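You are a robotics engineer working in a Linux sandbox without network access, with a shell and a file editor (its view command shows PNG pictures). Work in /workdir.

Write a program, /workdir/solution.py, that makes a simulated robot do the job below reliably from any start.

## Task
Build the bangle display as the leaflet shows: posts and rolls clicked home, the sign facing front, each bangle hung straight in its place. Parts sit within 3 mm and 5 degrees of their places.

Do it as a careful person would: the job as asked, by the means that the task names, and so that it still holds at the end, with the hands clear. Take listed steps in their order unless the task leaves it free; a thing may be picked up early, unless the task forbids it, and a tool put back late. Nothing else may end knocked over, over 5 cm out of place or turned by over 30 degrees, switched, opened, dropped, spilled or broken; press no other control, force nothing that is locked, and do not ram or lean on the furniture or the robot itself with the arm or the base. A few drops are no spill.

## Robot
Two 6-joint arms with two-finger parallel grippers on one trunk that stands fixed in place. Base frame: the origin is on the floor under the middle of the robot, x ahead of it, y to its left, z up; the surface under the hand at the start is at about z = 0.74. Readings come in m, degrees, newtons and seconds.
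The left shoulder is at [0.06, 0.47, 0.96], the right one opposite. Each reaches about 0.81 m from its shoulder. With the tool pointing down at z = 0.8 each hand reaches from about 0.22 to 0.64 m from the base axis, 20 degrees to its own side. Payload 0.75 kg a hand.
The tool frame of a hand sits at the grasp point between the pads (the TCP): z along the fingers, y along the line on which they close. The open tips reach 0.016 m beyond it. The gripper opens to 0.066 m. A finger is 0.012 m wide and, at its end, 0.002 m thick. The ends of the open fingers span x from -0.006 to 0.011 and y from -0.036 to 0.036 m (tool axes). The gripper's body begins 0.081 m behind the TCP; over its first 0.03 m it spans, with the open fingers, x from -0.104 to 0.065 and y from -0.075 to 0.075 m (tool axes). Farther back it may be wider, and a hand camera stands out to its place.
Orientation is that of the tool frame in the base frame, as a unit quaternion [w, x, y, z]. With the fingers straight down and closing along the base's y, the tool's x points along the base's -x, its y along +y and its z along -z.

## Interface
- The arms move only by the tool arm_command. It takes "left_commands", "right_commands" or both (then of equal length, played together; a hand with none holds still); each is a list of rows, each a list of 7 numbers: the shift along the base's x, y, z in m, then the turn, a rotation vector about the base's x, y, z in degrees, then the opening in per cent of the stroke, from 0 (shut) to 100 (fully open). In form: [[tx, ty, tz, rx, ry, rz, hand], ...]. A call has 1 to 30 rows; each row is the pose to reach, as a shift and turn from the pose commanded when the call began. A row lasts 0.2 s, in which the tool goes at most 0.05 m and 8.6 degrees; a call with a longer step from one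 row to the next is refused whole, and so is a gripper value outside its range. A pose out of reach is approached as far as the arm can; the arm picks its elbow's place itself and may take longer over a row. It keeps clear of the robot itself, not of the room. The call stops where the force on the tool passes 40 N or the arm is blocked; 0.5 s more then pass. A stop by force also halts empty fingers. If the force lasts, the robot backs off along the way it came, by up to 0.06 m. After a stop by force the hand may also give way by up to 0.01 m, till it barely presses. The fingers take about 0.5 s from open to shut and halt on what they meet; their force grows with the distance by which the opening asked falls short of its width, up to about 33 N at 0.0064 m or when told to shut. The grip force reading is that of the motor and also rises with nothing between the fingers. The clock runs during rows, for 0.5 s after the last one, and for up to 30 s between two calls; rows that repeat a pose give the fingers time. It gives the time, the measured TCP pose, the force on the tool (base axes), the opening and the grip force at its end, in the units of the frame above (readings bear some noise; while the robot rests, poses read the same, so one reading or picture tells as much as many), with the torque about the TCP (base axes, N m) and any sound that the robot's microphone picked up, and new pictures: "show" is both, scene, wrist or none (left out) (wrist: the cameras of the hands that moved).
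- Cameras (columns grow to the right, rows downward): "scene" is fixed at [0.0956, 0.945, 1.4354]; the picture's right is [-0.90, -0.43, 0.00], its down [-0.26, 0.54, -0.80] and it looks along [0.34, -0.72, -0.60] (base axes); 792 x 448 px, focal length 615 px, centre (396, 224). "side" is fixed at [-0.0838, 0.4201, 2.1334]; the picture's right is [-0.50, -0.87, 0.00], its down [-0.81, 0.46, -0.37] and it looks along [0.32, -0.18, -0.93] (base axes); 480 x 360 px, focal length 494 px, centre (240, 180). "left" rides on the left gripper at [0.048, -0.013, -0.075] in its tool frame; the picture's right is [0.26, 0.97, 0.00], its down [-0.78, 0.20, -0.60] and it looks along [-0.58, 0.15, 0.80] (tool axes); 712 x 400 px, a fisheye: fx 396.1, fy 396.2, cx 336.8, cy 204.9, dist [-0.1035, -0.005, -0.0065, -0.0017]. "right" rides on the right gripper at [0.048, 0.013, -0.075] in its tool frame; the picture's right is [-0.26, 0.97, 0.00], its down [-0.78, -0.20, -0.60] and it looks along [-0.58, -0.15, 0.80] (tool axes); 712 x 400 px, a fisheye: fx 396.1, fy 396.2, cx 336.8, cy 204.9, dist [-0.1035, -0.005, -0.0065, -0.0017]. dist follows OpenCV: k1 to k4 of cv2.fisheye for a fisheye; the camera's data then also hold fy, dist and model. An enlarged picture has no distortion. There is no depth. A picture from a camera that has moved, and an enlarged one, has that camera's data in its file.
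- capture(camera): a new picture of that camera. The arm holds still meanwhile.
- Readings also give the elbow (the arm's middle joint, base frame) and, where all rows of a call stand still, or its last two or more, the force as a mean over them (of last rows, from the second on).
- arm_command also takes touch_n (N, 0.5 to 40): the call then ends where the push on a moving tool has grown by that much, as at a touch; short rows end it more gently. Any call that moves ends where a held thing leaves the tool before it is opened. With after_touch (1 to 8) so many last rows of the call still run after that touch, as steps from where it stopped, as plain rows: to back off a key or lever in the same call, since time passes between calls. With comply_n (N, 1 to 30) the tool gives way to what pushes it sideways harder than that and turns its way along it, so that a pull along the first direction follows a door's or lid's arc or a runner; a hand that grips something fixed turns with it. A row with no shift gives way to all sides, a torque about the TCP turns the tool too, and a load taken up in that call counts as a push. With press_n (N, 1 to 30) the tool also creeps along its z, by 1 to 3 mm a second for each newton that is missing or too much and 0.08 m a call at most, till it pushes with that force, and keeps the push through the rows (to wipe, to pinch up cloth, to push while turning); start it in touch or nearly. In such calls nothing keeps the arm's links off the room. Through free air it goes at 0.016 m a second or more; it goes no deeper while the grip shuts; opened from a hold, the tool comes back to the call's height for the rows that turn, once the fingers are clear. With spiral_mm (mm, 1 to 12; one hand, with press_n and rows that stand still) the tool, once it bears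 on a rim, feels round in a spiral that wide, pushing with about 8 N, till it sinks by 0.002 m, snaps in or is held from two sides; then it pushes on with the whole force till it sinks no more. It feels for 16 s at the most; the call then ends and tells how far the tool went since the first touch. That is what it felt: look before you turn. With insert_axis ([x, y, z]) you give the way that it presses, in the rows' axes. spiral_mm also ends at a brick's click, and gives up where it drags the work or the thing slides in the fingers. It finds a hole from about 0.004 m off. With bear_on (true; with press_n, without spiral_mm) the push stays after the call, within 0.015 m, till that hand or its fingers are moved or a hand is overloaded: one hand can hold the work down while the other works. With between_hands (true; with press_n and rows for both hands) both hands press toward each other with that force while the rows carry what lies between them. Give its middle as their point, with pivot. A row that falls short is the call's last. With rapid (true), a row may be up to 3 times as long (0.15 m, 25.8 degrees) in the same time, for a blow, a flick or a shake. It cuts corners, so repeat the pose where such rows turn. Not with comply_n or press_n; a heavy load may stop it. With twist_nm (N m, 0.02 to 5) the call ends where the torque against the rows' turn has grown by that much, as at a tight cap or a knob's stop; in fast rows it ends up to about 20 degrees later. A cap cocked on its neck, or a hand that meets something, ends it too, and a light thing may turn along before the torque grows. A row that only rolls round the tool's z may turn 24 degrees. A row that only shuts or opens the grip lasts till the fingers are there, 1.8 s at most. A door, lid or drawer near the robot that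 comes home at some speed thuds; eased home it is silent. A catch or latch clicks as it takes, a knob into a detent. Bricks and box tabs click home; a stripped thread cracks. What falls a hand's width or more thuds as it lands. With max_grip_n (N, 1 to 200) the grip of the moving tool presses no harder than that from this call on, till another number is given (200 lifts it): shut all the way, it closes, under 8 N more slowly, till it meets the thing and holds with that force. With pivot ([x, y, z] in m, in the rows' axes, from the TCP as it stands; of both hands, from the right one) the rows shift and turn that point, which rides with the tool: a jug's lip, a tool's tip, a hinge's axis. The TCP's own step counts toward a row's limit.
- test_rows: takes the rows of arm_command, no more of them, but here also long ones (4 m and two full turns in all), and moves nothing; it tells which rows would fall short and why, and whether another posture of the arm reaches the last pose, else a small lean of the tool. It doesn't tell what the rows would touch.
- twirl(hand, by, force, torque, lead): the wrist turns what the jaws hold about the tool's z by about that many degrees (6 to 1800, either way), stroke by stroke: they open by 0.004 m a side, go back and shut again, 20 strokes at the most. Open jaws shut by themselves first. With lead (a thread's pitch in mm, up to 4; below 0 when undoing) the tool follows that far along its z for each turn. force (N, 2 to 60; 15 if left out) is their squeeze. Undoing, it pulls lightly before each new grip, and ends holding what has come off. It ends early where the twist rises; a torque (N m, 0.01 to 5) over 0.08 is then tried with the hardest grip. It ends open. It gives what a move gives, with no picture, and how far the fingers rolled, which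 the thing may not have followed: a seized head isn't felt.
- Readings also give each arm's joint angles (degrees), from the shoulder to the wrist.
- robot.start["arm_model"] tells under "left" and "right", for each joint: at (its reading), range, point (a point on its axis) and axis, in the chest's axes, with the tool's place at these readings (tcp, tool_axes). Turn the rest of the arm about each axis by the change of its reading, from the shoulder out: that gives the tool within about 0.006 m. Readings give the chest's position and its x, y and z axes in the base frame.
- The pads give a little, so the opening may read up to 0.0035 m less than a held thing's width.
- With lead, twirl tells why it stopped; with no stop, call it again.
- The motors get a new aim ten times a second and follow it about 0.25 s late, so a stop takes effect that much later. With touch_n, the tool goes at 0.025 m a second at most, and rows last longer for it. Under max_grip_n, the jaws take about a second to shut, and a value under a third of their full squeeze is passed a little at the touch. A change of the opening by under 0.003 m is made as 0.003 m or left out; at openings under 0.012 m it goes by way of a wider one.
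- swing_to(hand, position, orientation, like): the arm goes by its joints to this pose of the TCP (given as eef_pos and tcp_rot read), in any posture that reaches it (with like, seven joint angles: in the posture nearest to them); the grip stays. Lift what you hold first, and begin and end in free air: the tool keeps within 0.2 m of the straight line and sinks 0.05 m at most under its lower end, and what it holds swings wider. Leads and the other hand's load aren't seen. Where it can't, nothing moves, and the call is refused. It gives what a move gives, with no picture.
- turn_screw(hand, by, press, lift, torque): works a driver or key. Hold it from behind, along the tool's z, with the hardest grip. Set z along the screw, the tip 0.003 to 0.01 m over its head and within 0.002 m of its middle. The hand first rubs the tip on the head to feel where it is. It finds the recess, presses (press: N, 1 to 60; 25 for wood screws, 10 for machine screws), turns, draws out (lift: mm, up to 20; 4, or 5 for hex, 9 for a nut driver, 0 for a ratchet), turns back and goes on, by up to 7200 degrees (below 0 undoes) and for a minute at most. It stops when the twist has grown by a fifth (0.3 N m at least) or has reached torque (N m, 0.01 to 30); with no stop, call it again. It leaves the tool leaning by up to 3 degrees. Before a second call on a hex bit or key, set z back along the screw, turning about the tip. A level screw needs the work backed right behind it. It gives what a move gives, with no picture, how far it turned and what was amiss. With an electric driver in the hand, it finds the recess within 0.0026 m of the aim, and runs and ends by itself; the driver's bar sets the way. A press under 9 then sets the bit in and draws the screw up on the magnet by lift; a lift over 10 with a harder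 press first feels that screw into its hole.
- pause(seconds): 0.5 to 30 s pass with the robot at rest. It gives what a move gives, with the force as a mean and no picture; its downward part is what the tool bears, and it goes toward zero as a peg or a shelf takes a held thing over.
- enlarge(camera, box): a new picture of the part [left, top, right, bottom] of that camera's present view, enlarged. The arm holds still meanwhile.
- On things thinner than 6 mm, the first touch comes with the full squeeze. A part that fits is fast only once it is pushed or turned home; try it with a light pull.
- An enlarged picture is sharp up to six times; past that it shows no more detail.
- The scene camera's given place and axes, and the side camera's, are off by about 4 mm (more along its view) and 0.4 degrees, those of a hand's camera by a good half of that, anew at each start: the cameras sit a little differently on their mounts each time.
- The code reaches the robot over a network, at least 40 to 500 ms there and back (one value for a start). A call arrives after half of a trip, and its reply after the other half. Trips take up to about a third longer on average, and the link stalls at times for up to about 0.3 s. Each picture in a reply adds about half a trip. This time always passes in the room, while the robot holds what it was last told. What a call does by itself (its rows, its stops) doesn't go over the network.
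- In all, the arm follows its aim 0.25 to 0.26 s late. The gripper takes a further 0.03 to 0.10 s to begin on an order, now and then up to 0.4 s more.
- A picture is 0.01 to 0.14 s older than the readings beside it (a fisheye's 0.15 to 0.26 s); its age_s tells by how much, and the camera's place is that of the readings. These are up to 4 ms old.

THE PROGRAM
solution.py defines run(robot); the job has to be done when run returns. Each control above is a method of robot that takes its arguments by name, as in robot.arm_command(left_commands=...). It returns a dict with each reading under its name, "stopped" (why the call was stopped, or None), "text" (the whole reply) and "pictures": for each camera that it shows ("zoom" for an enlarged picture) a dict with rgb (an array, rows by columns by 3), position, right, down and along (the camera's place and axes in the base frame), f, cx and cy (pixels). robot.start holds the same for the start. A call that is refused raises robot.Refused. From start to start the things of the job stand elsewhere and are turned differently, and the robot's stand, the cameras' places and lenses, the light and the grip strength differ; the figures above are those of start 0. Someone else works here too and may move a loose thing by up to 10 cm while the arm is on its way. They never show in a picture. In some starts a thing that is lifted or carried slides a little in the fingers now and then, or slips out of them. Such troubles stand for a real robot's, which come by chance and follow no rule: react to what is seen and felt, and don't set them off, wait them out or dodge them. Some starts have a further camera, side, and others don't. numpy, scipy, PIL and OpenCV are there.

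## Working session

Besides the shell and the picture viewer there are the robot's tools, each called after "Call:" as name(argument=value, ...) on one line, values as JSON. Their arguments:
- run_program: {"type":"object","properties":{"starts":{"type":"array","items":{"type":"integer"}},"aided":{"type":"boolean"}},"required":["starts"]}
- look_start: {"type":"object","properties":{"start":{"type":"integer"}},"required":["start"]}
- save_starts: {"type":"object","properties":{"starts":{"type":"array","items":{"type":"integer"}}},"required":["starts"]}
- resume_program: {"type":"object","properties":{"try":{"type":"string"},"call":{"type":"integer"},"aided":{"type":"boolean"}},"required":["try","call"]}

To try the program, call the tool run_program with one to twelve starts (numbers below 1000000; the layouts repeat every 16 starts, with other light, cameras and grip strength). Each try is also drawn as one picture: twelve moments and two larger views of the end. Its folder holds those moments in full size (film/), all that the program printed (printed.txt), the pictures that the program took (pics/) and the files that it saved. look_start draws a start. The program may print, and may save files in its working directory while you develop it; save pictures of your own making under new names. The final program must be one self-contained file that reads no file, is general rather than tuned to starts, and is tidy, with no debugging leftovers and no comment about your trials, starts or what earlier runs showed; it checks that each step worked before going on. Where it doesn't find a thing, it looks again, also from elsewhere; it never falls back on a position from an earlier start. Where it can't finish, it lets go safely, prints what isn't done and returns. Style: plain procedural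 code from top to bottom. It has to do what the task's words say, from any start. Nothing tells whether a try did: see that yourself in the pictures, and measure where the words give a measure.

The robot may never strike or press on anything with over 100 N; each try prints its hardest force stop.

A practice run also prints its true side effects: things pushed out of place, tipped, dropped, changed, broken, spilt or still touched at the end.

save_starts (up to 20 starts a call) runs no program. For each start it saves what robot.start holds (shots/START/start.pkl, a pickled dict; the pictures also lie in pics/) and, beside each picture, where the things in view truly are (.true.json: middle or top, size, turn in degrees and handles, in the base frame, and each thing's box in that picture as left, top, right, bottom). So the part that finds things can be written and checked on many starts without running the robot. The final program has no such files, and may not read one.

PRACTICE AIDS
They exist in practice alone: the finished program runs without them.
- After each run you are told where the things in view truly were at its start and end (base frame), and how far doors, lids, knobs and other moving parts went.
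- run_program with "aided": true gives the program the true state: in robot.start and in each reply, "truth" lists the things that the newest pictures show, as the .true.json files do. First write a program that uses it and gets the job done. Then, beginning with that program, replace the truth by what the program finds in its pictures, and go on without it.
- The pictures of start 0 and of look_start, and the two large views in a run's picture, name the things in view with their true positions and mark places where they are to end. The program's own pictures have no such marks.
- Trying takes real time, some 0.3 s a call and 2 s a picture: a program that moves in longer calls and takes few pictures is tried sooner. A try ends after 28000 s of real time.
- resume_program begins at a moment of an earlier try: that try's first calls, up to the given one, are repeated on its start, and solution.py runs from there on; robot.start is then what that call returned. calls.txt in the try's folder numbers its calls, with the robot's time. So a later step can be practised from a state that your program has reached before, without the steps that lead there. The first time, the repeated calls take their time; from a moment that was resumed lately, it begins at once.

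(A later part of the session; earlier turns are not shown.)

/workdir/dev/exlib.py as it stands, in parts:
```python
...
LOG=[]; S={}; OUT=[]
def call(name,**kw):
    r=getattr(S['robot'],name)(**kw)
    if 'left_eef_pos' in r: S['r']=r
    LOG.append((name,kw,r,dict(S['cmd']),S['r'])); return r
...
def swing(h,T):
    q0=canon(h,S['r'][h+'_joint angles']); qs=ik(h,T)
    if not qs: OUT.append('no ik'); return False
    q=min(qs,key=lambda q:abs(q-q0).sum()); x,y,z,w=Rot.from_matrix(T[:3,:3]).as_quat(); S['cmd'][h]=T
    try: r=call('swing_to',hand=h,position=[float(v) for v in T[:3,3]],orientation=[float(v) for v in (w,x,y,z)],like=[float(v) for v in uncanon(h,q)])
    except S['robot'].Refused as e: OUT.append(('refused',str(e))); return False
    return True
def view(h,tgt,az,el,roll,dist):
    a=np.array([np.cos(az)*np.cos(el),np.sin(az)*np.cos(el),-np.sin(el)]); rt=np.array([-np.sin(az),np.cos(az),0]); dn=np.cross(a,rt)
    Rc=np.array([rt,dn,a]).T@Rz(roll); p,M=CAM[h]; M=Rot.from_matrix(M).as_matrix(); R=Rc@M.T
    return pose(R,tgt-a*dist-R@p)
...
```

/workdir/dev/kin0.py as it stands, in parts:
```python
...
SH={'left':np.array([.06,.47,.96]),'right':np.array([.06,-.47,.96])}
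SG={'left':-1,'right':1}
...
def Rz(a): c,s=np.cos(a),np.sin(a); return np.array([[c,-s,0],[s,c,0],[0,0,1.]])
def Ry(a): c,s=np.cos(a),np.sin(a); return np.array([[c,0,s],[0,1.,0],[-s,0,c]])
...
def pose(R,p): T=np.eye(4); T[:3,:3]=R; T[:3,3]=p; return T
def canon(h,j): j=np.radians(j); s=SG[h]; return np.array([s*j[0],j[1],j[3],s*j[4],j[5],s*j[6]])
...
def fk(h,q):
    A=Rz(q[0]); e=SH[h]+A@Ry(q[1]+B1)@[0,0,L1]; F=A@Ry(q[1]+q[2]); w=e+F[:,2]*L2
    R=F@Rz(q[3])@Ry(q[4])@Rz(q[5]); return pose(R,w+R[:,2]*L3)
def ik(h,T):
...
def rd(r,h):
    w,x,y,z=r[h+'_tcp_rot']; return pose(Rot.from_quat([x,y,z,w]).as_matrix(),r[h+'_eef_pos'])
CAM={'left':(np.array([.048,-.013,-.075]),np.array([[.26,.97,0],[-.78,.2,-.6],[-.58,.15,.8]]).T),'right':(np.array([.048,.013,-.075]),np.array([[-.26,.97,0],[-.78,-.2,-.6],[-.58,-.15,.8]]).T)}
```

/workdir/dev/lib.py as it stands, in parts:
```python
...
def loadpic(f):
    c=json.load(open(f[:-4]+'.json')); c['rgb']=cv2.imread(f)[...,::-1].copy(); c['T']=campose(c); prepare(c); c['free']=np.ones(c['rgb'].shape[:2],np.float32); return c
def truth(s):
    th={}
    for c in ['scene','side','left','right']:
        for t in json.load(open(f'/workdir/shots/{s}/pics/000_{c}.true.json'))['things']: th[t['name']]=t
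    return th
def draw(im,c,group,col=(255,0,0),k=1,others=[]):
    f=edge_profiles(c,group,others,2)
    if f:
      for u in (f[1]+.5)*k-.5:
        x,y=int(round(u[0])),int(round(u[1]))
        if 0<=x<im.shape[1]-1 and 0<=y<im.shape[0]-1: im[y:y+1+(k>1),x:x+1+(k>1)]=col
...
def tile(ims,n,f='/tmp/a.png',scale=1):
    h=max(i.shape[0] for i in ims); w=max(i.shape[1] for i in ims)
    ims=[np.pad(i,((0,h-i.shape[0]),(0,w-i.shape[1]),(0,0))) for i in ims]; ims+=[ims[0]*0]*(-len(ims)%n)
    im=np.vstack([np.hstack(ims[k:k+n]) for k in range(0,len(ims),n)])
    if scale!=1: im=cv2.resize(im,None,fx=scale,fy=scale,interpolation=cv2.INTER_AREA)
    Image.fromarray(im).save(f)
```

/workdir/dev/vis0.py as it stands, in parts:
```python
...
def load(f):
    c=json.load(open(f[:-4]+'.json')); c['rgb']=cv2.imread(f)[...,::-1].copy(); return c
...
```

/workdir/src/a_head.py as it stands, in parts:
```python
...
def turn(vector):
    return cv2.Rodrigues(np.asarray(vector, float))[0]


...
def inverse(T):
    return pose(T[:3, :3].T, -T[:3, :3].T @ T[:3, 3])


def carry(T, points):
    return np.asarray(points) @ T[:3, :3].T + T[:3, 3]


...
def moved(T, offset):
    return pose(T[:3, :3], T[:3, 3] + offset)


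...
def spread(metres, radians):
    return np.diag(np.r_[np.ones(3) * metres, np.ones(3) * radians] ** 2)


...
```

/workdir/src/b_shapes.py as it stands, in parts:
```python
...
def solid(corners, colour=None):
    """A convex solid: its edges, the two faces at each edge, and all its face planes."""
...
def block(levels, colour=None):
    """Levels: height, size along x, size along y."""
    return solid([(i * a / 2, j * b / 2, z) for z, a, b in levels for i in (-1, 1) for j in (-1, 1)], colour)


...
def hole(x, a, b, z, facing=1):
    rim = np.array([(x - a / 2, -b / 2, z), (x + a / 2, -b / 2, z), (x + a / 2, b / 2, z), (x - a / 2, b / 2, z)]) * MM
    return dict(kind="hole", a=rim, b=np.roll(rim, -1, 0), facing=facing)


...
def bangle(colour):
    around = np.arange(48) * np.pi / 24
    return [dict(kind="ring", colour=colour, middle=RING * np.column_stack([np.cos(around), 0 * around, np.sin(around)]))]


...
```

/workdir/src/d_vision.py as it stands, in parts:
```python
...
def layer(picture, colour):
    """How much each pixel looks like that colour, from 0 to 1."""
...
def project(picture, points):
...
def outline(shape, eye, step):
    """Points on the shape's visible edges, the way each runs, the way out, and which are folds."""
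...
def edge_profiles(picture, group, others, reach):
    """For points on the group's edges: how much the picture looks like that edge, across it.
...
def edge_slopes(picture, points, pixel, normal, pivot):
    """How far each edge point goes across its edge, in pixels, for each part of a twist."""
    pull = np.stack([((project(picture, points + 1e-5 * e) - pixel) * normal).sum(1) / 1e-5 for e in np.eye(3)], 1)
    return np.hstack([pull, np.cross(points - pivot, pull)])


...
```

```bash
cd /workdir && cat > dev/an9.py <<'E'
exec(open('dev/kin0.py').read()); import pickle
np.set_printoptions(suppress=True,linewidth=200,precision=2)
L=pickle.load(open('runs/007_start2/log.pkl','rb')); h='left'; E=[]
for i,(n,kw,r,cmd,_) in enumerate(L[2:]):
    q=canon(h,r[h+'_joint angles']); qc=min(ik(h,cmd[h]),key=lambda v:abs(v-q).sum()); M=rd(r,h); F=fk(h,q)
    e=np.r_[(M-F)[:3,3]*1e3,Rot.from_matrix(M[:3,:3]@F[:3,:3].T).as_rotvec(degrees=True)]; E.append(e)
    if i>=49 and i<75 or 21<=i<28: print(i,np.degrees(q-qc),'read-fk',e,'pos',(M-cmd[h])[:3,3]*1e3)
print(np.mean(E,0),np.std(E,0),np.degrees(q)); print(L[-1][2]['text'])
print(np.array([rd(l[2],'right')[:3,3] for l in L[2:12]])*1e3)
E
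python3 dev/an9.py
```

```text
21 [ 0.33  1.87  0.09 -0.01  0.12  0.34] read-fk [-0.23 -0.26  0.29 -0.04  0.01  0.1 ] pos [  0.99   3.85 -19.36]
22 [ 0.21  1.91 -0.14 -1.2   0.14  1.39] read-fk [ 0.22  0.61  0.1  -0.02  0.03 -0.02] pos [  1.2    3.49 -19.18]
23 [ 0.14  1.79  0.12  0.14 -0.04  0.09] read-fk [ 0.59  0.57 -0.12 -0.13  0.01  0.01] pos [  0.32   2.75 -19.26]
24 [0.26 1.88 0.11 0.11 0.23 0.18] read-fk [-0.04  0.16 -0.27 -0.08  0.08 -0.06] pos [  0.94   4.06 -20.05]
25 [ 0.28  1.74  0.18  0.24 -0.2  -0.36] read-fk [ 0.4   0.17 -0.45 -0.01  0.02  0.13] pos [  0.4    3.33 -19.4 ]
26 [ 0.38  1.75  0.38  0.55 -0.07 -0.4 ] read-fk [ 0.16 -0.46  1.   -0.05 -0.12  0.03] pos [  0.53   4.37 -19.13]
27 [ 0.13  1.86  0.21 -0.09  0.21 -0.11] read-fk [-0.36 -0.47 -0.02 -0.02  0.05 -0.07] pos [ -0.59   2.74 -20.46]
49 [ 0.02  1.32  0.53 -0.59  0.1   0.54] read-fk [-0.04  0.19  0.07 -0.09 -0.02  0.05] pos [ -2.46   3.6  -17.32]
50 [ 0.08  1.43  0.41 -0.41  0.16  0.62] read-fk [ 0.12  0.33  0.3  -0.04  0.01 -0.09] pos [ -1.42   3.89 -17.28]
51 [ 0.13  1.44  0.3  -1.82  0.12  1.7 ] read-fk [-0.1  -0.03 -0.67 -0.03  0.03  0.02] pos [ -1.49   3.97 -18.63]
52 [ 0.18  1.55  0.19 -1.54 -0.22  1.78] read-fk [-0.29 -0.02 -0.39  0.    0.07  0.05] pos [ -1.55   2.95 -18.69]
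53 [ 0.23  1.67  0.08 -1.16 -0.16  1.37] read-fk [-0.4  -0.2  -0.4  -0.08  0.02 -0.05] pos [ -0.71   2.83 -18.74]
54 [ 0.29  1.68  0.06 -0.58 -0.1   0.65] read-fk [-0.08 -0.11 -0.68  0.02  0.05 -0.07] pos [  0.32   3.21 -18.6 ]
55 [ 0.34  1.79  0.05 -0.39 -0.04  0.73] read-fk [ 0.04 -0.35  0.44 -0.01  0.01  0.04] pos [  0.96   3.49 -18.35]
56 [ 0.29  1.7  -0.06 -2.21  0.02  2.11] read-fk [-0.33 -0.3  -0.45 -0.05  0.05  0.06] pos [  0.2    3.56 -18.81]
57 [ 0.34  1.82 -0.17 -2.23  0.08  2.2 ] read-fk [-0.4  -0.33 -0.28  0.   -0.   -0.  ] pos [  0.94   3.74 -18.96]
58 [ 0.3   1.73 -0.19 -1.95 -0.06  2.18] read-fk [ 0.03 -0.38  0.05 -0.01 -0.07  0.01] pos [  0.98   2.71 -17.52]
59 [ 0.25  1.64 -0.1  -1.36 -0.    1.56] read-fk [ 0.11  0.35 -0.64  0.06 -0.02  0.05] pos [  0.82   3.28 -17.47]
60 [ 0.2   1.75 -0.11 -0.88  0.06  0.84] read-fk [ 0.19 -0.03  0.07 -0.06 -0.07 -0.03] pos [  0.86   2.55 -17.42]
61 [ 0.05  1.87 -0.02  0.    0.32  0.03] read-fk [-0.03 -0.13  0.18 -0.08 -0.   -0.03] pos [  0.1    2.12 -18.28]
62 [ 0.11  1.68  0.06 -0.82 -0.32  0.81] read-fk [ 0.12 -0.09 -0.36 -0.02  0.04 -0.09] pos [ -1.16   1.29 -18.43]
63 [ 0.16  1.79 -0.05 -1.33 -0.26  1.49] read-fk [ 0.13 -0.02 -0.26 -0.01 -0.09 -0.05] pos [ -0.52   1.75 -18.98]
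64 [ 0.21  1.9  -0.06 -0.65 -0.2   0.87] read-fk [ 0.18 -0.07  0.43 -0.12 -0.04  0.05] pos [  0.22   2.02 -18.83]
65 [ 0.29  1.88 -0.24 -1.88 -0.    1.95] read-fk [ 0.14 -0.18 -0.11 -0.04 -0.05  0.03] pos [  1.33   2.75 -18.57]
66 [ 0.26  1.85 -0.11 -0.9   0.1   1.22] read-fk [-0.02 -0.12  0.5  -0.1  -0.07  0.1 ] pos [  1.15   2.97 -17.8 ]
67 [ 0.34  1.73  0.01  0.27 -0.1  -0.  ] read-fk [ 0.35  0.35 -0.03 -0.1  -0.05  0.16] pos [  1.66   3.38 -17.23]
68 [ 0.41  1.8  -0.16 -0.85 -0.1   1.07] read-fk [-0.27 -0.25  0.45 -0.14 -0.04  0.05] pos [  1.78   3.06 -16.95]
69 [ 0.39  1.88 -0.34 -1.18 -0.    1.25] read-fk [-0.26  0.09 -0.53 -0.02 -0.05  0.05] pos [  2.31   2.93 -17.57]
70 [ 0.36  1.85 -0.21 -0.5   0.2   0.42] read-fk [-0.5  -0.22  0.1  -0.05 -0.   -0.09] pos [  2.14   3.19 -16.99]
71 [ 0.34  1.83 -0.29 -1.23  0.1   1.3 ] read-fk [ 0.25  0.08 -0.14 -0.01 -0.07  0.04] pos [  2.57   2.93 -16.9 ]
72 [ 0.41  1.9  -0.36 -1.85 -0.    2.07] read-fk [ 0.13 -0.15  0.52 -0.01 -0.09  0.06] pos [  2.81   2.85 -16.81]
73 [ 0.24  1.53  0.01 -2.43 -0.3   2.2 ] read-fk [-0.06 -0.27  0.53 -0.2  -0.01 -0.02] pos [ -0.53   2.13 -16.2 ]
74 [ 0.06  1.15  0.39 -1.9  -0.    1.72] read-fk [ 0.14 -0.11  0.68 -0.07 -0.04 -0.01] pos [ -1.86   2.99 -14.59]
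[ 0.03 -0.03  0.03 -0.05 -0.02  0.02] [0.24 0.29 0.4  0.05 0.06 0.06] [ -46.7   25.3  101.6   91.8   14.5 -102.9]
time_s: 219.2
left_eef_pos: [0.4929, 0.084, 0.9113]
left_tcp_rot: [0.447, 0.217, 0.86, -0.117]
left_contact_force: [-3.6, 3.3, 0.7]
left_ft_torque: [-0.03, 0.01, -0.02]
left_width: 0.0659
left_grip_force: 0.1
left_joint angles: [46.7, 25.3, 0.0, 101.6, -91.8, 14.5, 102.9]
left_elbow: [0.1849, 0.3381, 1.2059]
right_eef_pos: [0.2992, -0.4499, 1.0457]
right_tcp_rot: [-0.007, -0.15, 0.989, 0.0]
right_contact_force: [0.2, 0.7, 0.0]
right_ft_torque: [-0.01, 0.04, 0.0]
right_width: 0.0659
right_grip_force: 0.1
right_joint angles: [4.9, -22.0, 0.0, 114.8, -0.1, 88.0, -12.3]
right_elbow: [0.003, -0.4751, 1.2609]
left joints allow a turn about the tool's z of: [280.0, -70.0]
chest position: [-0.0, -0.0, 0.96]
chest axes: [[1.0, 0.0, 0.0], [0.0, 1.0, 0.0], [0.0, 0.0, 1.0]]
[[ 300.5 -449.9 1045.8]
 [ 300.3 -449.9 1045.7]
 [ 300.2 -449.9 1045.6]
 [ 300.1 -449.9 1045.5]
 [ 299.9 -450.  1045.3]
 [ 299.8 -450.  1045.2]
 [ 299.7 -450.  1045.2]
 [ 299.6 -450.  1045.1]
 [ 299.5 -450.  1045.1]
 [ 299.4 -450.  1045.1]]
```

```bash
cd /workdir && ls runs/004_start2/pics | head -30; cat > dev/an10.py <<'E'
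exec(open('dev/lib.py').read())
ims=[]
for s,k in [(0,3),(6,3),(0,4),(8,4),(2,4),(6,5)]:
    c=loadpic(f'runs/004_start{s}/pics/00{k}_zoom.png'); ims.append(c['rgb']); print(c['rgb'].shape,c['f'])
tile(ims,2)
E
python3 dev/an10.py
```

```text
000_left.json
000_left.png
000_right.json
000_right.png
000_scene.json
000_scene.png
000_side.json
000_side.png
001_zoom.json
001_zoom.png
002_zoom.json
002_zoom.png
003_zoom.json
003_zoom.png
004_zoom.json
004_zoom.png
005_zoom.json
005_zoom.png
006_zoom.json
006_zoom.png
007_zoom.json
007_zoom.png
(448, 792, 3) 3725.9
(448, 792, 3) 3725.9
(448, 792, 3) 2902.3
(448, 792, 3) 3725.9
(448, 792, 3) 2860.0
(448, 792, 3) 3532.1
```

View /tmp/a.png

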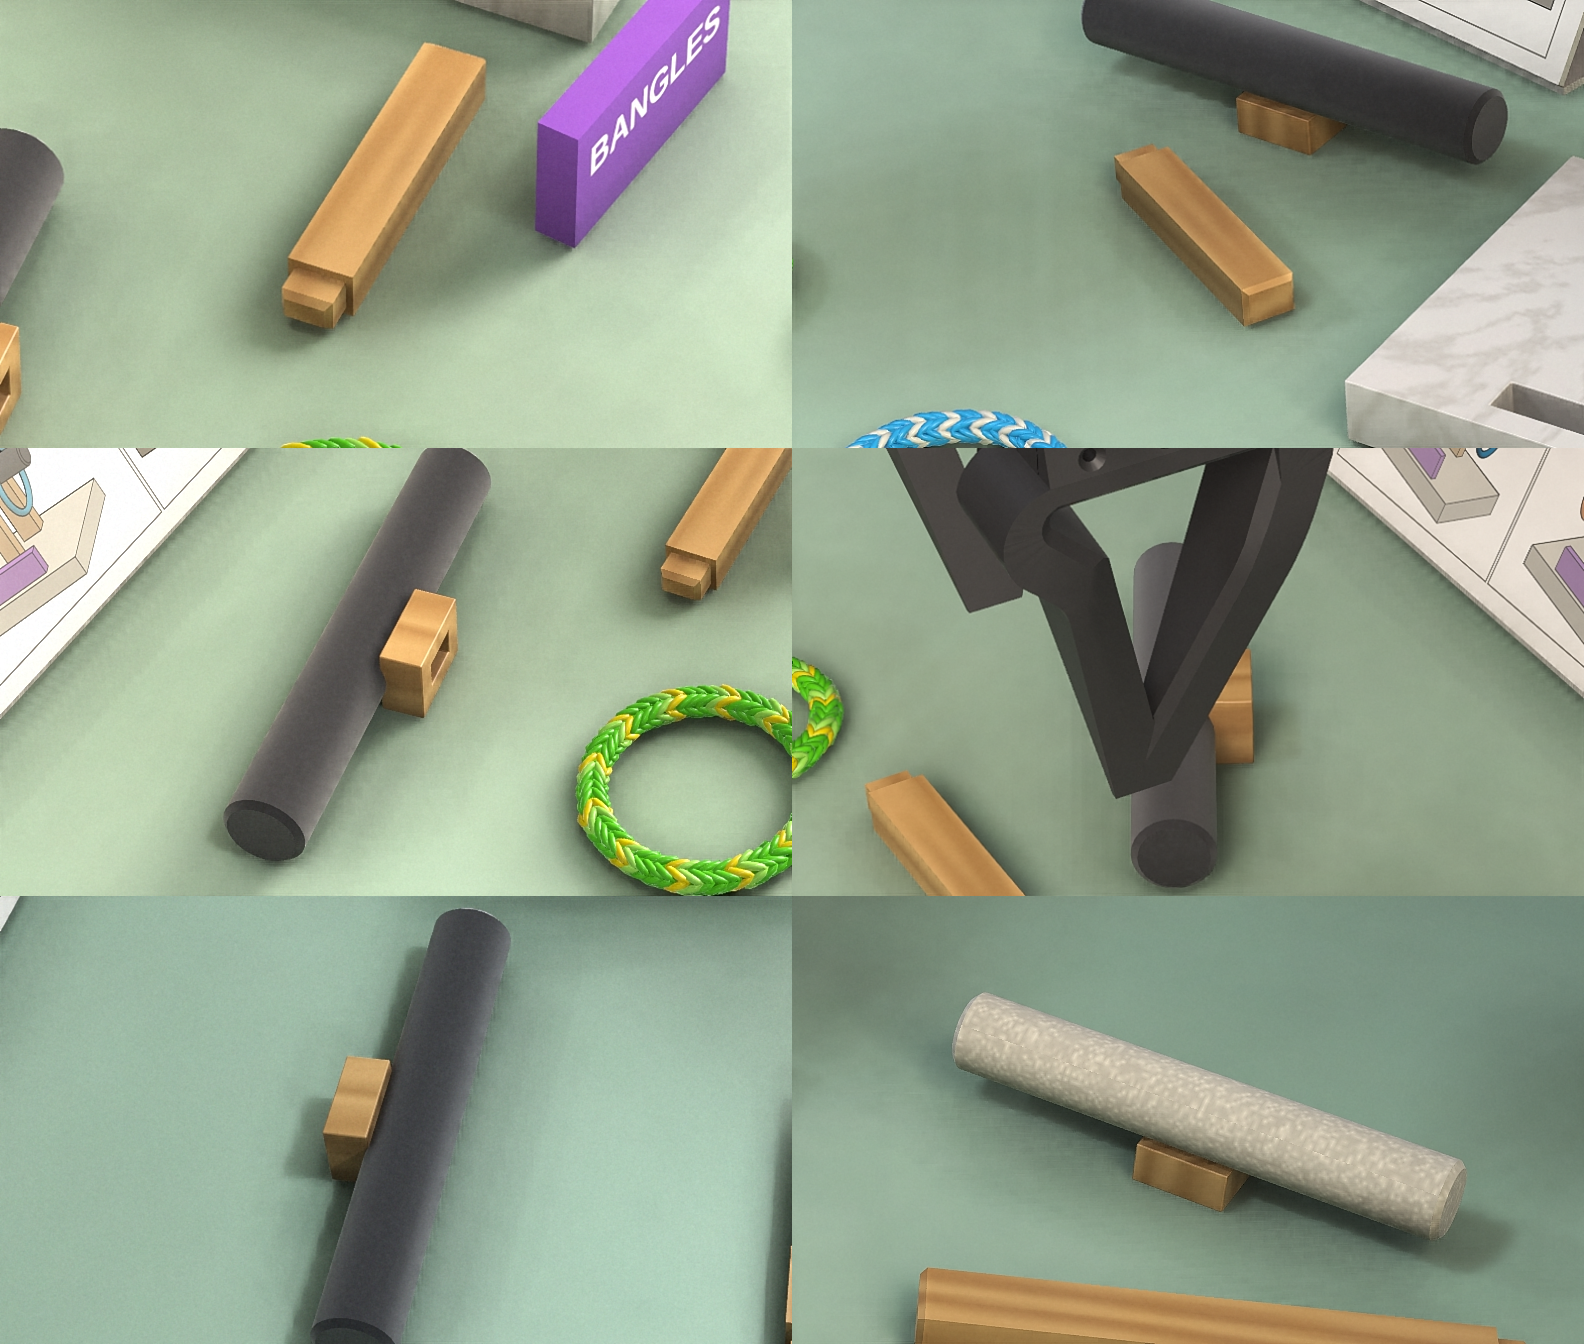

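```bash
cd /workdir && cat > dev/ex4.py <<'E'
def zoom_hand(h,p,half):
    C=rd(S['r'],h); cp,M=CAM[h]; d=M.T@(C[:3,:3].T@(p-C[:3,3])-cp); a=np.arctan2(np.hypot(d[0],d[1]),d[2]); u=np.array([336.8,204.9])+396*a*d[:2]/np.hypot(d[0],d[1])
    r=396*half/np.linalg.norm(d)
    return call('enlarge',camera=h,box=[int(b) for b in [u[0]-r,max(0,u[1]-r),u[0]+r,min(400,u[1]+r)]])
def body(robot):
    th={t['name']:np.array(t['centre']) for t in robot.start['truth']}
    OUT.append(str(th))
    swing('right',pose(Rz(.3)@Ry(np.pi),[.3,-.45,1.05]))
    P=th['marble plinth']
    for h in SH:
      jobs=[('short post',.06),('black roll',.09)] if h=='left' else [('tall post',.1),('cream roll',.09)]
      for name,half in jobs+([('marble plinth',.1)] if h=='left' else []):
        for az,el,dist in [(0,.9,.25),(SG[h]*1.2,.7,.27),(-SG[h]*.9,.8,.25),(SG[h]*.5,1.4,.24)]:
          T=view(h,th[name],az,el,0,dist); T[:3,3]+=0
          # put the target above the fingers in the picture
          T=view(h,th[name],az,el+.15,0,dist); 
          if T[2,3]<.83 or not swing(h,T): continue
          zoom_hand(h,th[name],half); OUT.append((name,len(LOG)-1))
      swing(h,pose(Rz(SG[h]*.3)@Ry(np.pi),[.3,-SG[h]*.45,1.05]))
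E
cat dev/kin0.py dev/exlib.py dev/ex4.py > solution.py
```

```text
(no output)
```

Call:
run_program(starts=[8], aided=true)

```text
start 8: the program ran to its end; ended at 45 s after 33 calls; force stops 0; side effects: none; picture: runs/008_start8/film.png
truly, at the start (base frame, m): orange bangle middle [0.397, -0.23, 0.745], turned -86.0 degrees; blue bangle middle [0.333, 0.158, 0.745], turned -88.0 degrees; pink bangle middle [0.282, -0.171, 0.745], turned -116.0 degrees; green bangle middle [0.374, 0.328, 0.745], turned 176.0 degrees; name sign middle [0.322, 0.077, 0.76], turned -28.0 degrees; short post middle [0.408, 0.216, 0.747], turned -178.0 degrees; black roll middle [0.504, 0.25, 0.753], turned -115.0 degrees; tall post middle [0.511, -0.222, 0.748], turned -8.0 degrees; cream roll middle [0.583, -0.187, 0.759], turned -93.0 degrees; marble plinth middle [0.455, 0.0, 0.752], turned -90.0 degrees
truly, at the end (base frame, m): orange bangle middle [0.397, -0.23, 0.745], turned -86.0 degrees; blue bangle middle [0.333, 0.158, 0.745], turned -88.0 degrees; pink bangle middle [0.282, -0.171, 0.745], turned -116.0 degrees; green bangle middle [0.374, 0.328, 0.745], turned 176.0 degrees; name sign middle [0.322, 0.077, 0.76], turned -28.0 degrees; short post middle [0.408, 0.216, 0.747], turned -178.0 degrees; black roll middle [0.504, 0.25, 0.753], turned -115.0 degrees; tall post middle [0.511, -0.222, 0.748], turned -8.0 degrees; cream roll middle [0.583, -0.187, 0.759], turned -93.0 degrees
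```

```bash
cd /workdir && cat runs/008_start8/out.txt; cat > dev/an10.py <<'E'
exec(open('dev/lib.py').read())
ims=[loadpic(f)['rgb'] for f in sorted(glob.glob('runs/008_start8/pics/*zoom.png'))]; print([i.shape for i in ims])
tile(ims,5,scale=.5)
E
python3 dev/an10.py
```

```text
{'orange bangle': array([ 0.397, -0.23 ,  0.745]), 'blue bangle': array([0.333, 0.158, 0.745]), 'pink bangle': array([ 0.282, -0.171,  0.745]), 'green bangle': array([0.374, 0.328, 0.745]), 'name sign': array([0.322, 0.077, 0.76 ]), 'short post': array([0.408, 0.216, 0.747]), 'black roll': array([0.504, 0.25 , 0.753]), 'tall post': array([ 0.511, -0.222,  0.748]), 'cream roll': array([ 0.583, -0.187,  0.759]), 'marble plinth': array([0.455, 0.   , 0.752])}
('short post', 2)
('short post', 4)
('short post', 6)
('short post', 8)
('black roll', 10)
('black roll', 12)
('black roll', 14)
no ik
('marble plinth', 16)
('marble plinth', 18)
no ik
no ik
('tall post', 21)
('tall post', 23)
('tall post', 25)
no ik
('cream roll', 27)
('cream roll', 29)
('cream roll', 31)
no ik[(712, 712, 3), (712, 712, 3), (712, 712, 3), (712, 712, 3), (712, 712, 3), (712, 712, 3), (712, 712, 3), (712, 712, 3), (712, 712, 3), (712, 712, 3), (712, 712, 3), (712, 712, 3), (712, 712, 3), (712, 712, 3), (712, 712, 3)]
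```

View /tmp/a.png

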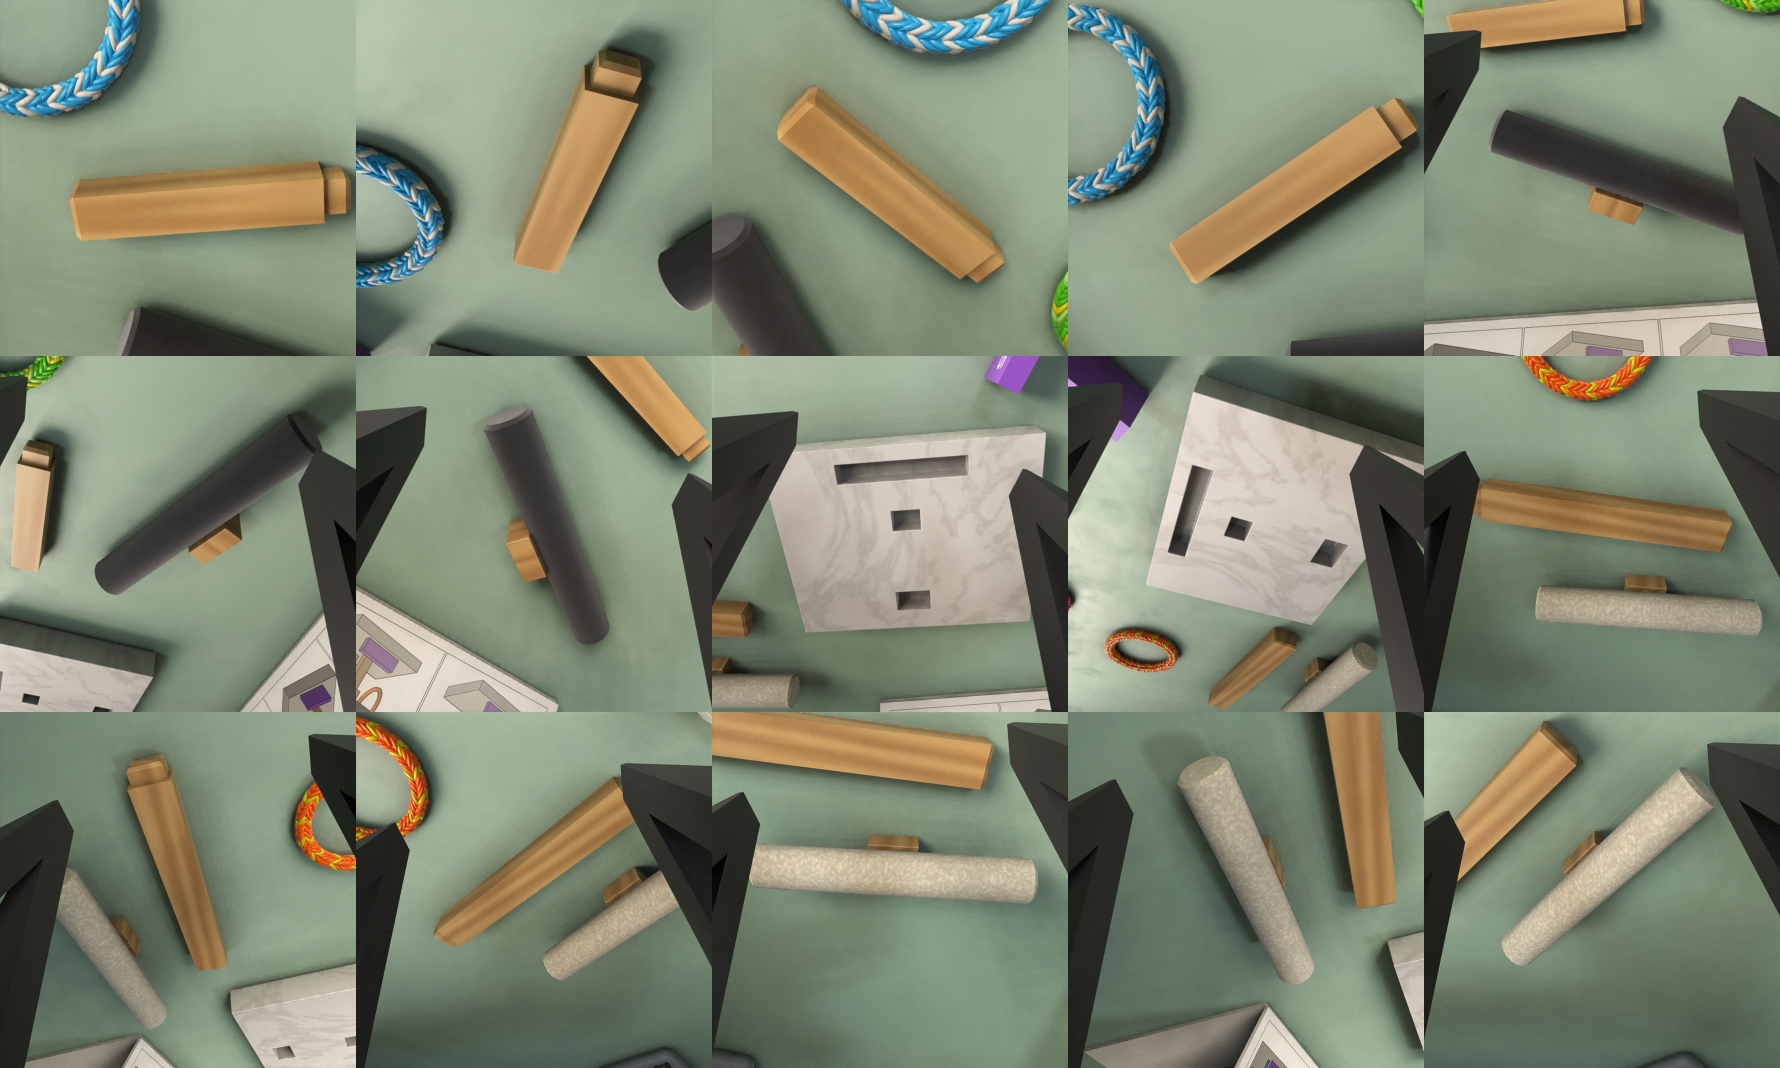

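```bash
cd /workdir && cat >> dev/lib.py <<'E'
def true_pose(t):
    n=t['name']; c=np.array(t['centre']); Rz=lambda a:turn(Z*a*DEG); y=t['yaw']
    if 'bangle' in n: return [pose(turn(X*np.pi/2),c)]
    if 'plinth' in n: return [pose(Rz(y+90),c-Z*.012)]
    if 'sign' in n: return [pose(Rz(y+90),c-Z*.02)]
    if 'post' in n:
        R=Rz(y+90)@turn(Y*np.pi/2); return [pose(Q,c-Q[:,2]*t['size'][2]/2) for Q in (R,Rz(180)@R)]
    R=Rz(y+90); Rs=[R] if t['tilt']<40 else [R@turn(Y*s*t['tilt']*DEG) for s in(1,-1)]
    return [pose(Q,c-Q[:,2]*.019) for Q in Rs]
E
cat > dev/an11.py <<'E'
exec(open('dev/lib.py').read())
fs=sorted(glob.glob('runs/008_start8/pics/*zoom.png')); names=['short post']*4+['black roll']*3+['plinth']*2+['tall post']*3+['cream roll']*3
items=[(f,8,n) for f,n in zip(fs,names)]
for s in [0,2,6,8]:
    items+=[(f'runs/004_start{s}/pics/00{k}_zoom.png',s,n) for k,n in [(1,'plinth'),(2,'tall post'),(3,'short post'),(4,'black roll'),(5,'cream roll'),(6,'sign'),(7,'orange bangle')]]
out=[]
for f,s,n in items:
    c=loadpic(f); t=truth(s)[{'plinth':'marble plinth','sign':'name sign'}.get(n,n)]
    if c['rgb'].shape[0]==712: c['free']=cv2.erode(((c['rgb'].max(2)>48)|(n=='black roll')).astype(np.float32),np.ones((7,7)))
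    best=None
    for T in true_pose(t):
      for rep in range(3):
        U=T
        if rep:
            # align by colour centroid
            col=SHAPES[n][0]['colour']; m=(layer(c,col)>.5).astype(np.uint8); k,lab,st,ce=cv2.connectedComponentsWithStats(m); 
            if k<2: continue
            u=project(c,np.array(t['centre'])); j=1+np.argmin(np.linalg.norm(ce[1:]-u,axis=1)+1e4*(st[1:,4]<1500)); d=np.linalg.norm(np.array(t['centre'])-c['T'][:3,3])
            U=moved(T,c['T'][:3,:2]@(ce[j]-u)*d/c['f'])
        for it in range(2):
            m,sh,left=fit([c],[(SHAPES[n],U)],[],spread(.003,1.5*DEG),np.array(t['centre'])); U=m@U
        if best is None or sh>best[0]: best=(sh,U)
    print(f[5:],n,'%.2f'%best[0]); out.append((f,n,best[1],best[0]))
pickle.dump(out,open('/tmp/dims.pkl','wb'))
E
python3 dev/an11.py | awk '{printf "%s %s %s|", $2,$3,$4}'
cat > dev/an12.py <<'E'
exec(open('dev/lib.py').read())
out=pickle.load(open('/tmp/dims.pkl','rb')); ims=[]
for i,z in [(0,95),(1,95),(0,2),(2,2),(4,5),(5,5),(6,5),(18,5),(9,2),(10,170),(12,5),(33,5)]:
    f,n,T,sh=out[i]; c=loadpic(f); im=cv2.resize(c['rgb'],None,fx=2.5,fy=2.5,interpolation=cv2.INTER_CUBIC); draw(im,c,[(SHAPES[n],T)],k=2.5)
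    u=(project(c,carry(T,[0,0,z*MM]))*2.5).astype(int); im=np.pad(im,((200,200),(200,200),(0,0))); ims.append(im[u[1]:u[1]+400,u[0]:u[0]+400])
tile(ims,4)
E
python3 dev/an12.py
```

```text
short post 0.99|short post 0.82|short post 0.93|short post 0.91|black roll 0.58|black roll 0.83|black roll 0.83|plinth 0.91 |plinth 0.89 |tall post 0.98|tall post 0.92|tall post 0.90|cream roll 0.92|cream roll 0.98|cream roll 0.94|plinth 0.78 |tall post 0.96|short post 0.92|black roll 0.78|cream roll 0.94|sign 1.00 |orange bangle 0.91|plinth 0.89 |tall post 0.97|short post 1.00|black roll 0.93|cream roll 0.70|sign 0.92 |orange bangle 0.96|plinth 0.80 |tall post 0.99|short post 0.94|black roll 0.65|cream roll 0.60|sign 1.00 |orange bangle 0.85|plinth 0.83 |tall post 0.95|short post 0.96|black roll 0.45|cream roll 0.92|sign 0.94 |orange bangle 0.74|
```

View /tmp/a.png

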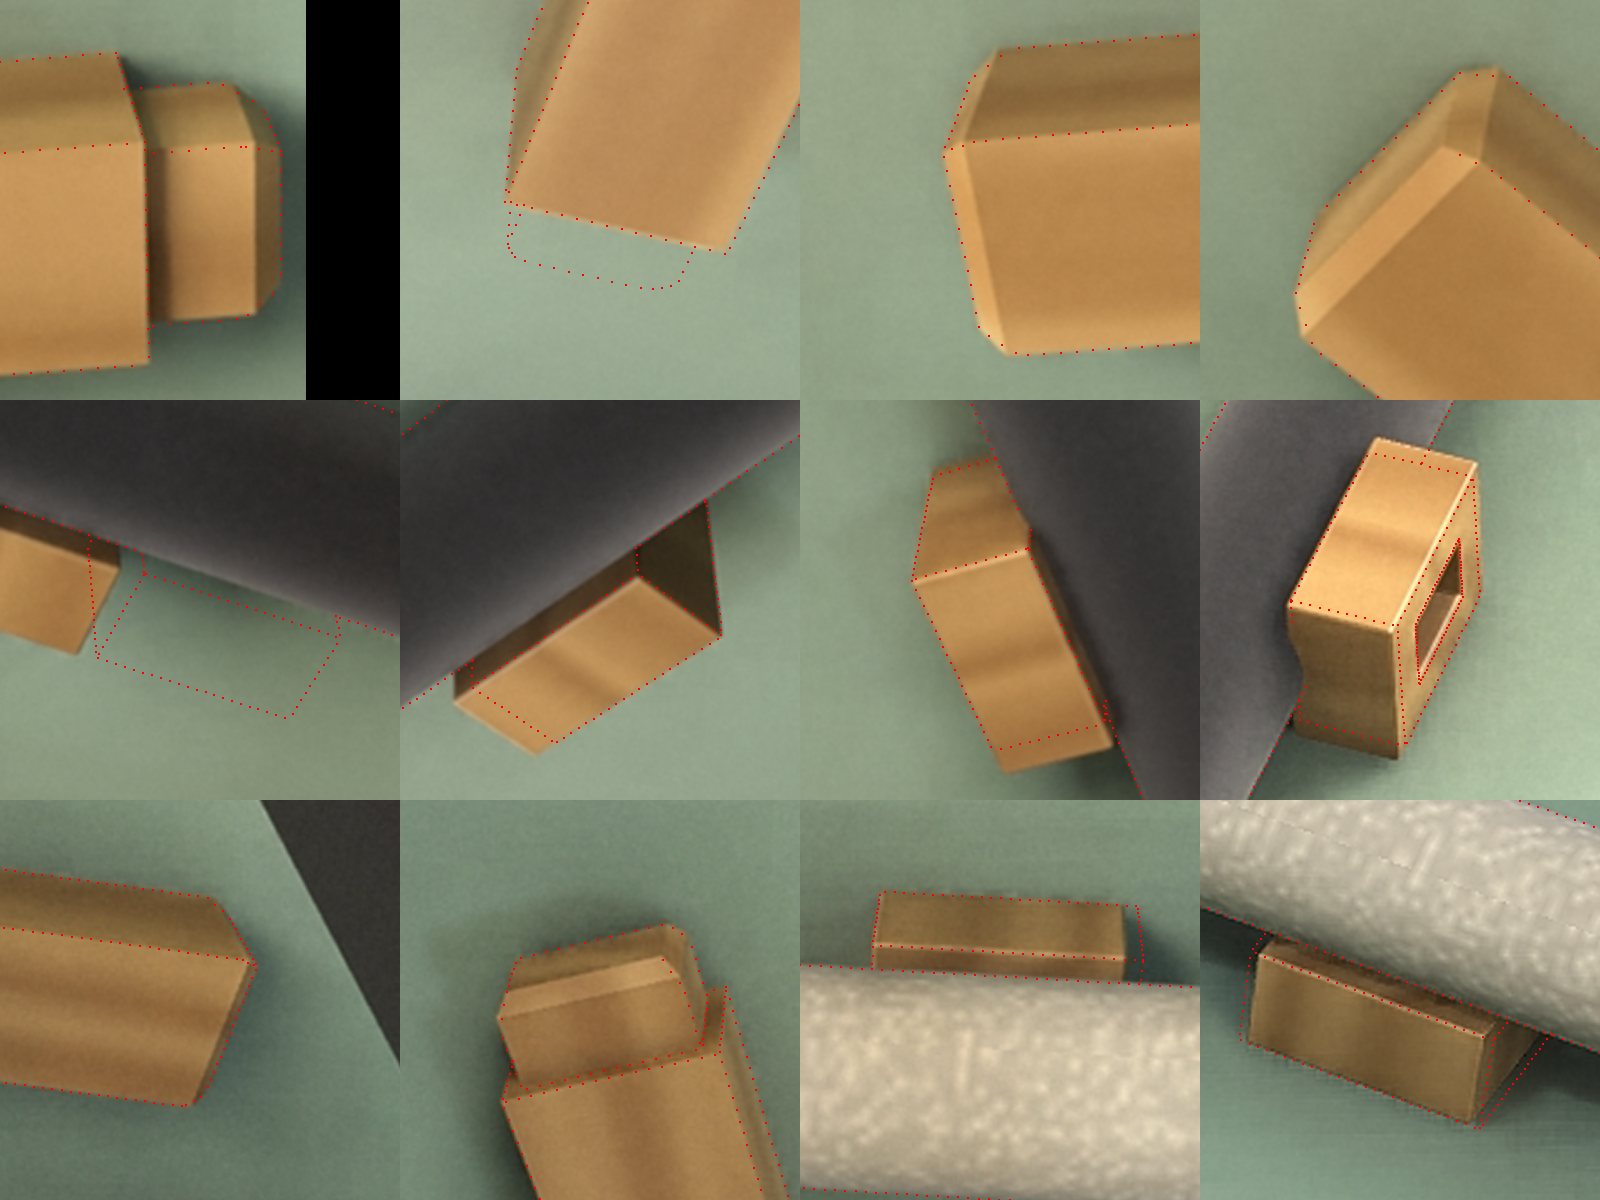

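```bash
cd /workdir && cat > dev/an13.py <<'E'
exec(open('dev/lib.py').read())
out=pickle.load(open('/tmp/dims.pkl','rb'))
def mk_post(p): a,b,L,ta,tb,tl,c,ch,fc,fh=p; return [block([(0,a-2*fc,b-2*fc),(fh,a,b),(L-tl,a,b)],'wood'),block([(L-tl,ta,tb),(L-ch,ta,tb),(L,ta-2*c,tb-2*c)],'wood')]
def mk_roll(col):
    def f(p):
        r,L,c,zc,a,b,hh,ha,hb=p; around=np.arange(32)*np.pi/16
        return [solid([(q*np.cos(t),y,zc+q*np.sin(t)) for y,q in((-L/2,r-c),(c-L/2,r),(L/2-c,r),(L/2,r-c)) for t in around],col),block([(0,a,b),(hh,a,b)],'wood'),hole(0,ha,hb,0,-1)]
    return f
def mk_pl(p): return [block([(0,140,170),(24,140,170)],'marble'),hole(*p[0:3],24),hole(*p[3:6],24),hole(*p[6:9],24)]
def mk_ring(p):
    global RING,TUBE
    RING,TUBE=p[0]*MM,p[1]*MM; return bangle('orange')
jobs={'short post':(mk_post,[14,18,100,10,14,10,1.5,3,1.5,3],range(3,10)),'tall post':(mk_post,[16,24,175,12,20,10,1.5,3,1.5,3],range(3,10)),
'black roll':(mk_roll('black'),[13,160,2,25,24,30,14,11,15],[0,2,3,4,5,6,7,8]),'cream roll':(mk_roll('cream'),[13,160,2,25,24,30,14,11,15],[0,2,3,4,5,6]),
'plinth':(mk_pl,[-54,13.2,81.2,-20,15,19,45,17,25],range(9))}
def gaps(c,sh,T,reach=5.):
    pts,pix,nor,st,sc,fold=edge_profiles(c,[(sh,T)],[],reach); ac=np.arange(-reach,reach+.01,.5)[1:-1]; pk=(st[:,1:-1]>=st[:,:-2])&(st[:,1:-1]>st[:,2:]); rows=np.arange(len(st))
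    k=(pk*sc[:,1:-1]*np.exp(-.5*(ac/3.5)**2)).argmax(1); a,b,cc=(st[rows,k+i] for i in range(3))
    return pts,pix,nor,ac[k]+.25*np.clip((a-cc)/np.minimum(a-2*b+cc,-1e-6),-1,1),sc[rows,k+1]*pk[rows,k]
from scipy.spatial import cKDTree
def dense(sh,eye):
    return np.concatenate([outline(s,eye,.00005)[0] for s in sh])
for n,(mk,p,free) in jobs.items():
    p=np.array(p,float); free=list(free); P=[]
    for f,m,T,sh in out:
        if m==n and sh>.59 and not(n=='short post' and sh<.85):
            c=loadpic(f)
            if c['rgb'].shape[0]==712: c['free']=cv2.erode(((c['rgb'].max(2)>48)|(n=='black roll')).astype(np.float32),np.ones((7,7)))
            P.append([c,T])
    for it in range(5):
        sh=mk(p); H=np.eye(len(free))*.5; g=np.zeros(len(free))
        for e in P:
            c,T=e; m,s_,_=fit([c],[(sh,T)],[],spread(.001,.5*DEG),T[:3,3]); T=e[1]=m@T
            pts,pix,nor,gap,sc=gaps(c,sh,T); A=edge_slopes(c,pts,pix,nor,T[:3,3]); B=[]; eye=carry(inverse(T),c['T'][:3,3])
            for k in free:
                q=p.copy(); q[k]+=.3; U=project(c,carry(T,dense(mk(q),eye))); d,j=cKDTree(U).query(pix); B.append(((U[j]-pix)*nor).sum(1)/.3)
            B=np.array(B).T; w=sc/(1+(gap/(3 if it<3 else 1.2))**2)**2
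            M=np.linalg.inv(A.T@(A*w[:,None])+np.linalg.inv(spread(.005,2*DEG))); AB=A.T@(B*w[:,None])
            H+=B.T@(B*w[:,None])-AB.T@M@AB; g+=B.T@(w*gap)-AB.T@M@(A.T@(w*gap))
        p[free]+=np.linalg.solve(H,g)
    print(n,len(P),p)
E
time python3 dev/an13.py
```

```text
short post 7 [ 14.    18.   100.     9.03  14.05  10.08   1.74   2.18   1.5    2.11]
tall post 7 [ 16.    24.   175.    11.1   20.03  10.03   1.64   2.17   1.51   1.97]
black roll 5 [ 12.97 160.     1.87  24.75  23.48  29.63  13.75   8.29  15.06]
cream roll 7 [ 12.93 160.     2.    25.01  23.17  29.66  14.05  11.    15.  ]
plinth 6 [-54.13  12.77  80.99 -20.13  14.58  18.69  44.89  16.58  24.7 ]
real	0m13.377s
user	0m25.289s
sys	0m0.192s
```

```bash
cd /workdir && cat > dev/an12.py <<'E'
exec(open('dev/lib.py').read())
out=pickle.load(open('/tmp/dims.pkl','rb')); ims=[]
for i in [7,8]:
  for x,a,b,ds in [(-54,13.2,81.2,(8,10,12,14)),(-20,15,19,(14,16,18,20)),(45,17,25,(14,16,18,20))]:
    f,n,T,sh=out[i]; c=loadpic(f); k=5; im=cv2.resize(c['rgb'],None,fx=k,fy=k,interpolation=cv2.INTER_CUBIC)
    im=(np.clip((im.astype(float)-40)*1.6,0,255)).astype(np.uint8)
    for d,col in zip(ds,[(255,0,0),(0,255,0),(0,0,255),(255,255,0)]):
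        for u in (project(c,carry(T,hole(x,a,b,24-d)['a']))+.5)*k-.5: cv2.circle(im,tuple(int(v) for v in u),2,col,-1)
    u=(project(c,carry(T,[x*MM,(.03 if x<-50 else 0)*(1 if i==8 else -1),.024]))*k).astype(int); im=np.pad(im,((200,200),(200,200),(0,0))); ims.append(im[u[1]:u[1]+400,u[0]:u[0]+400])
tile(ims,3)
E
python3 dev/an12.py
```

```text
(no output)
```

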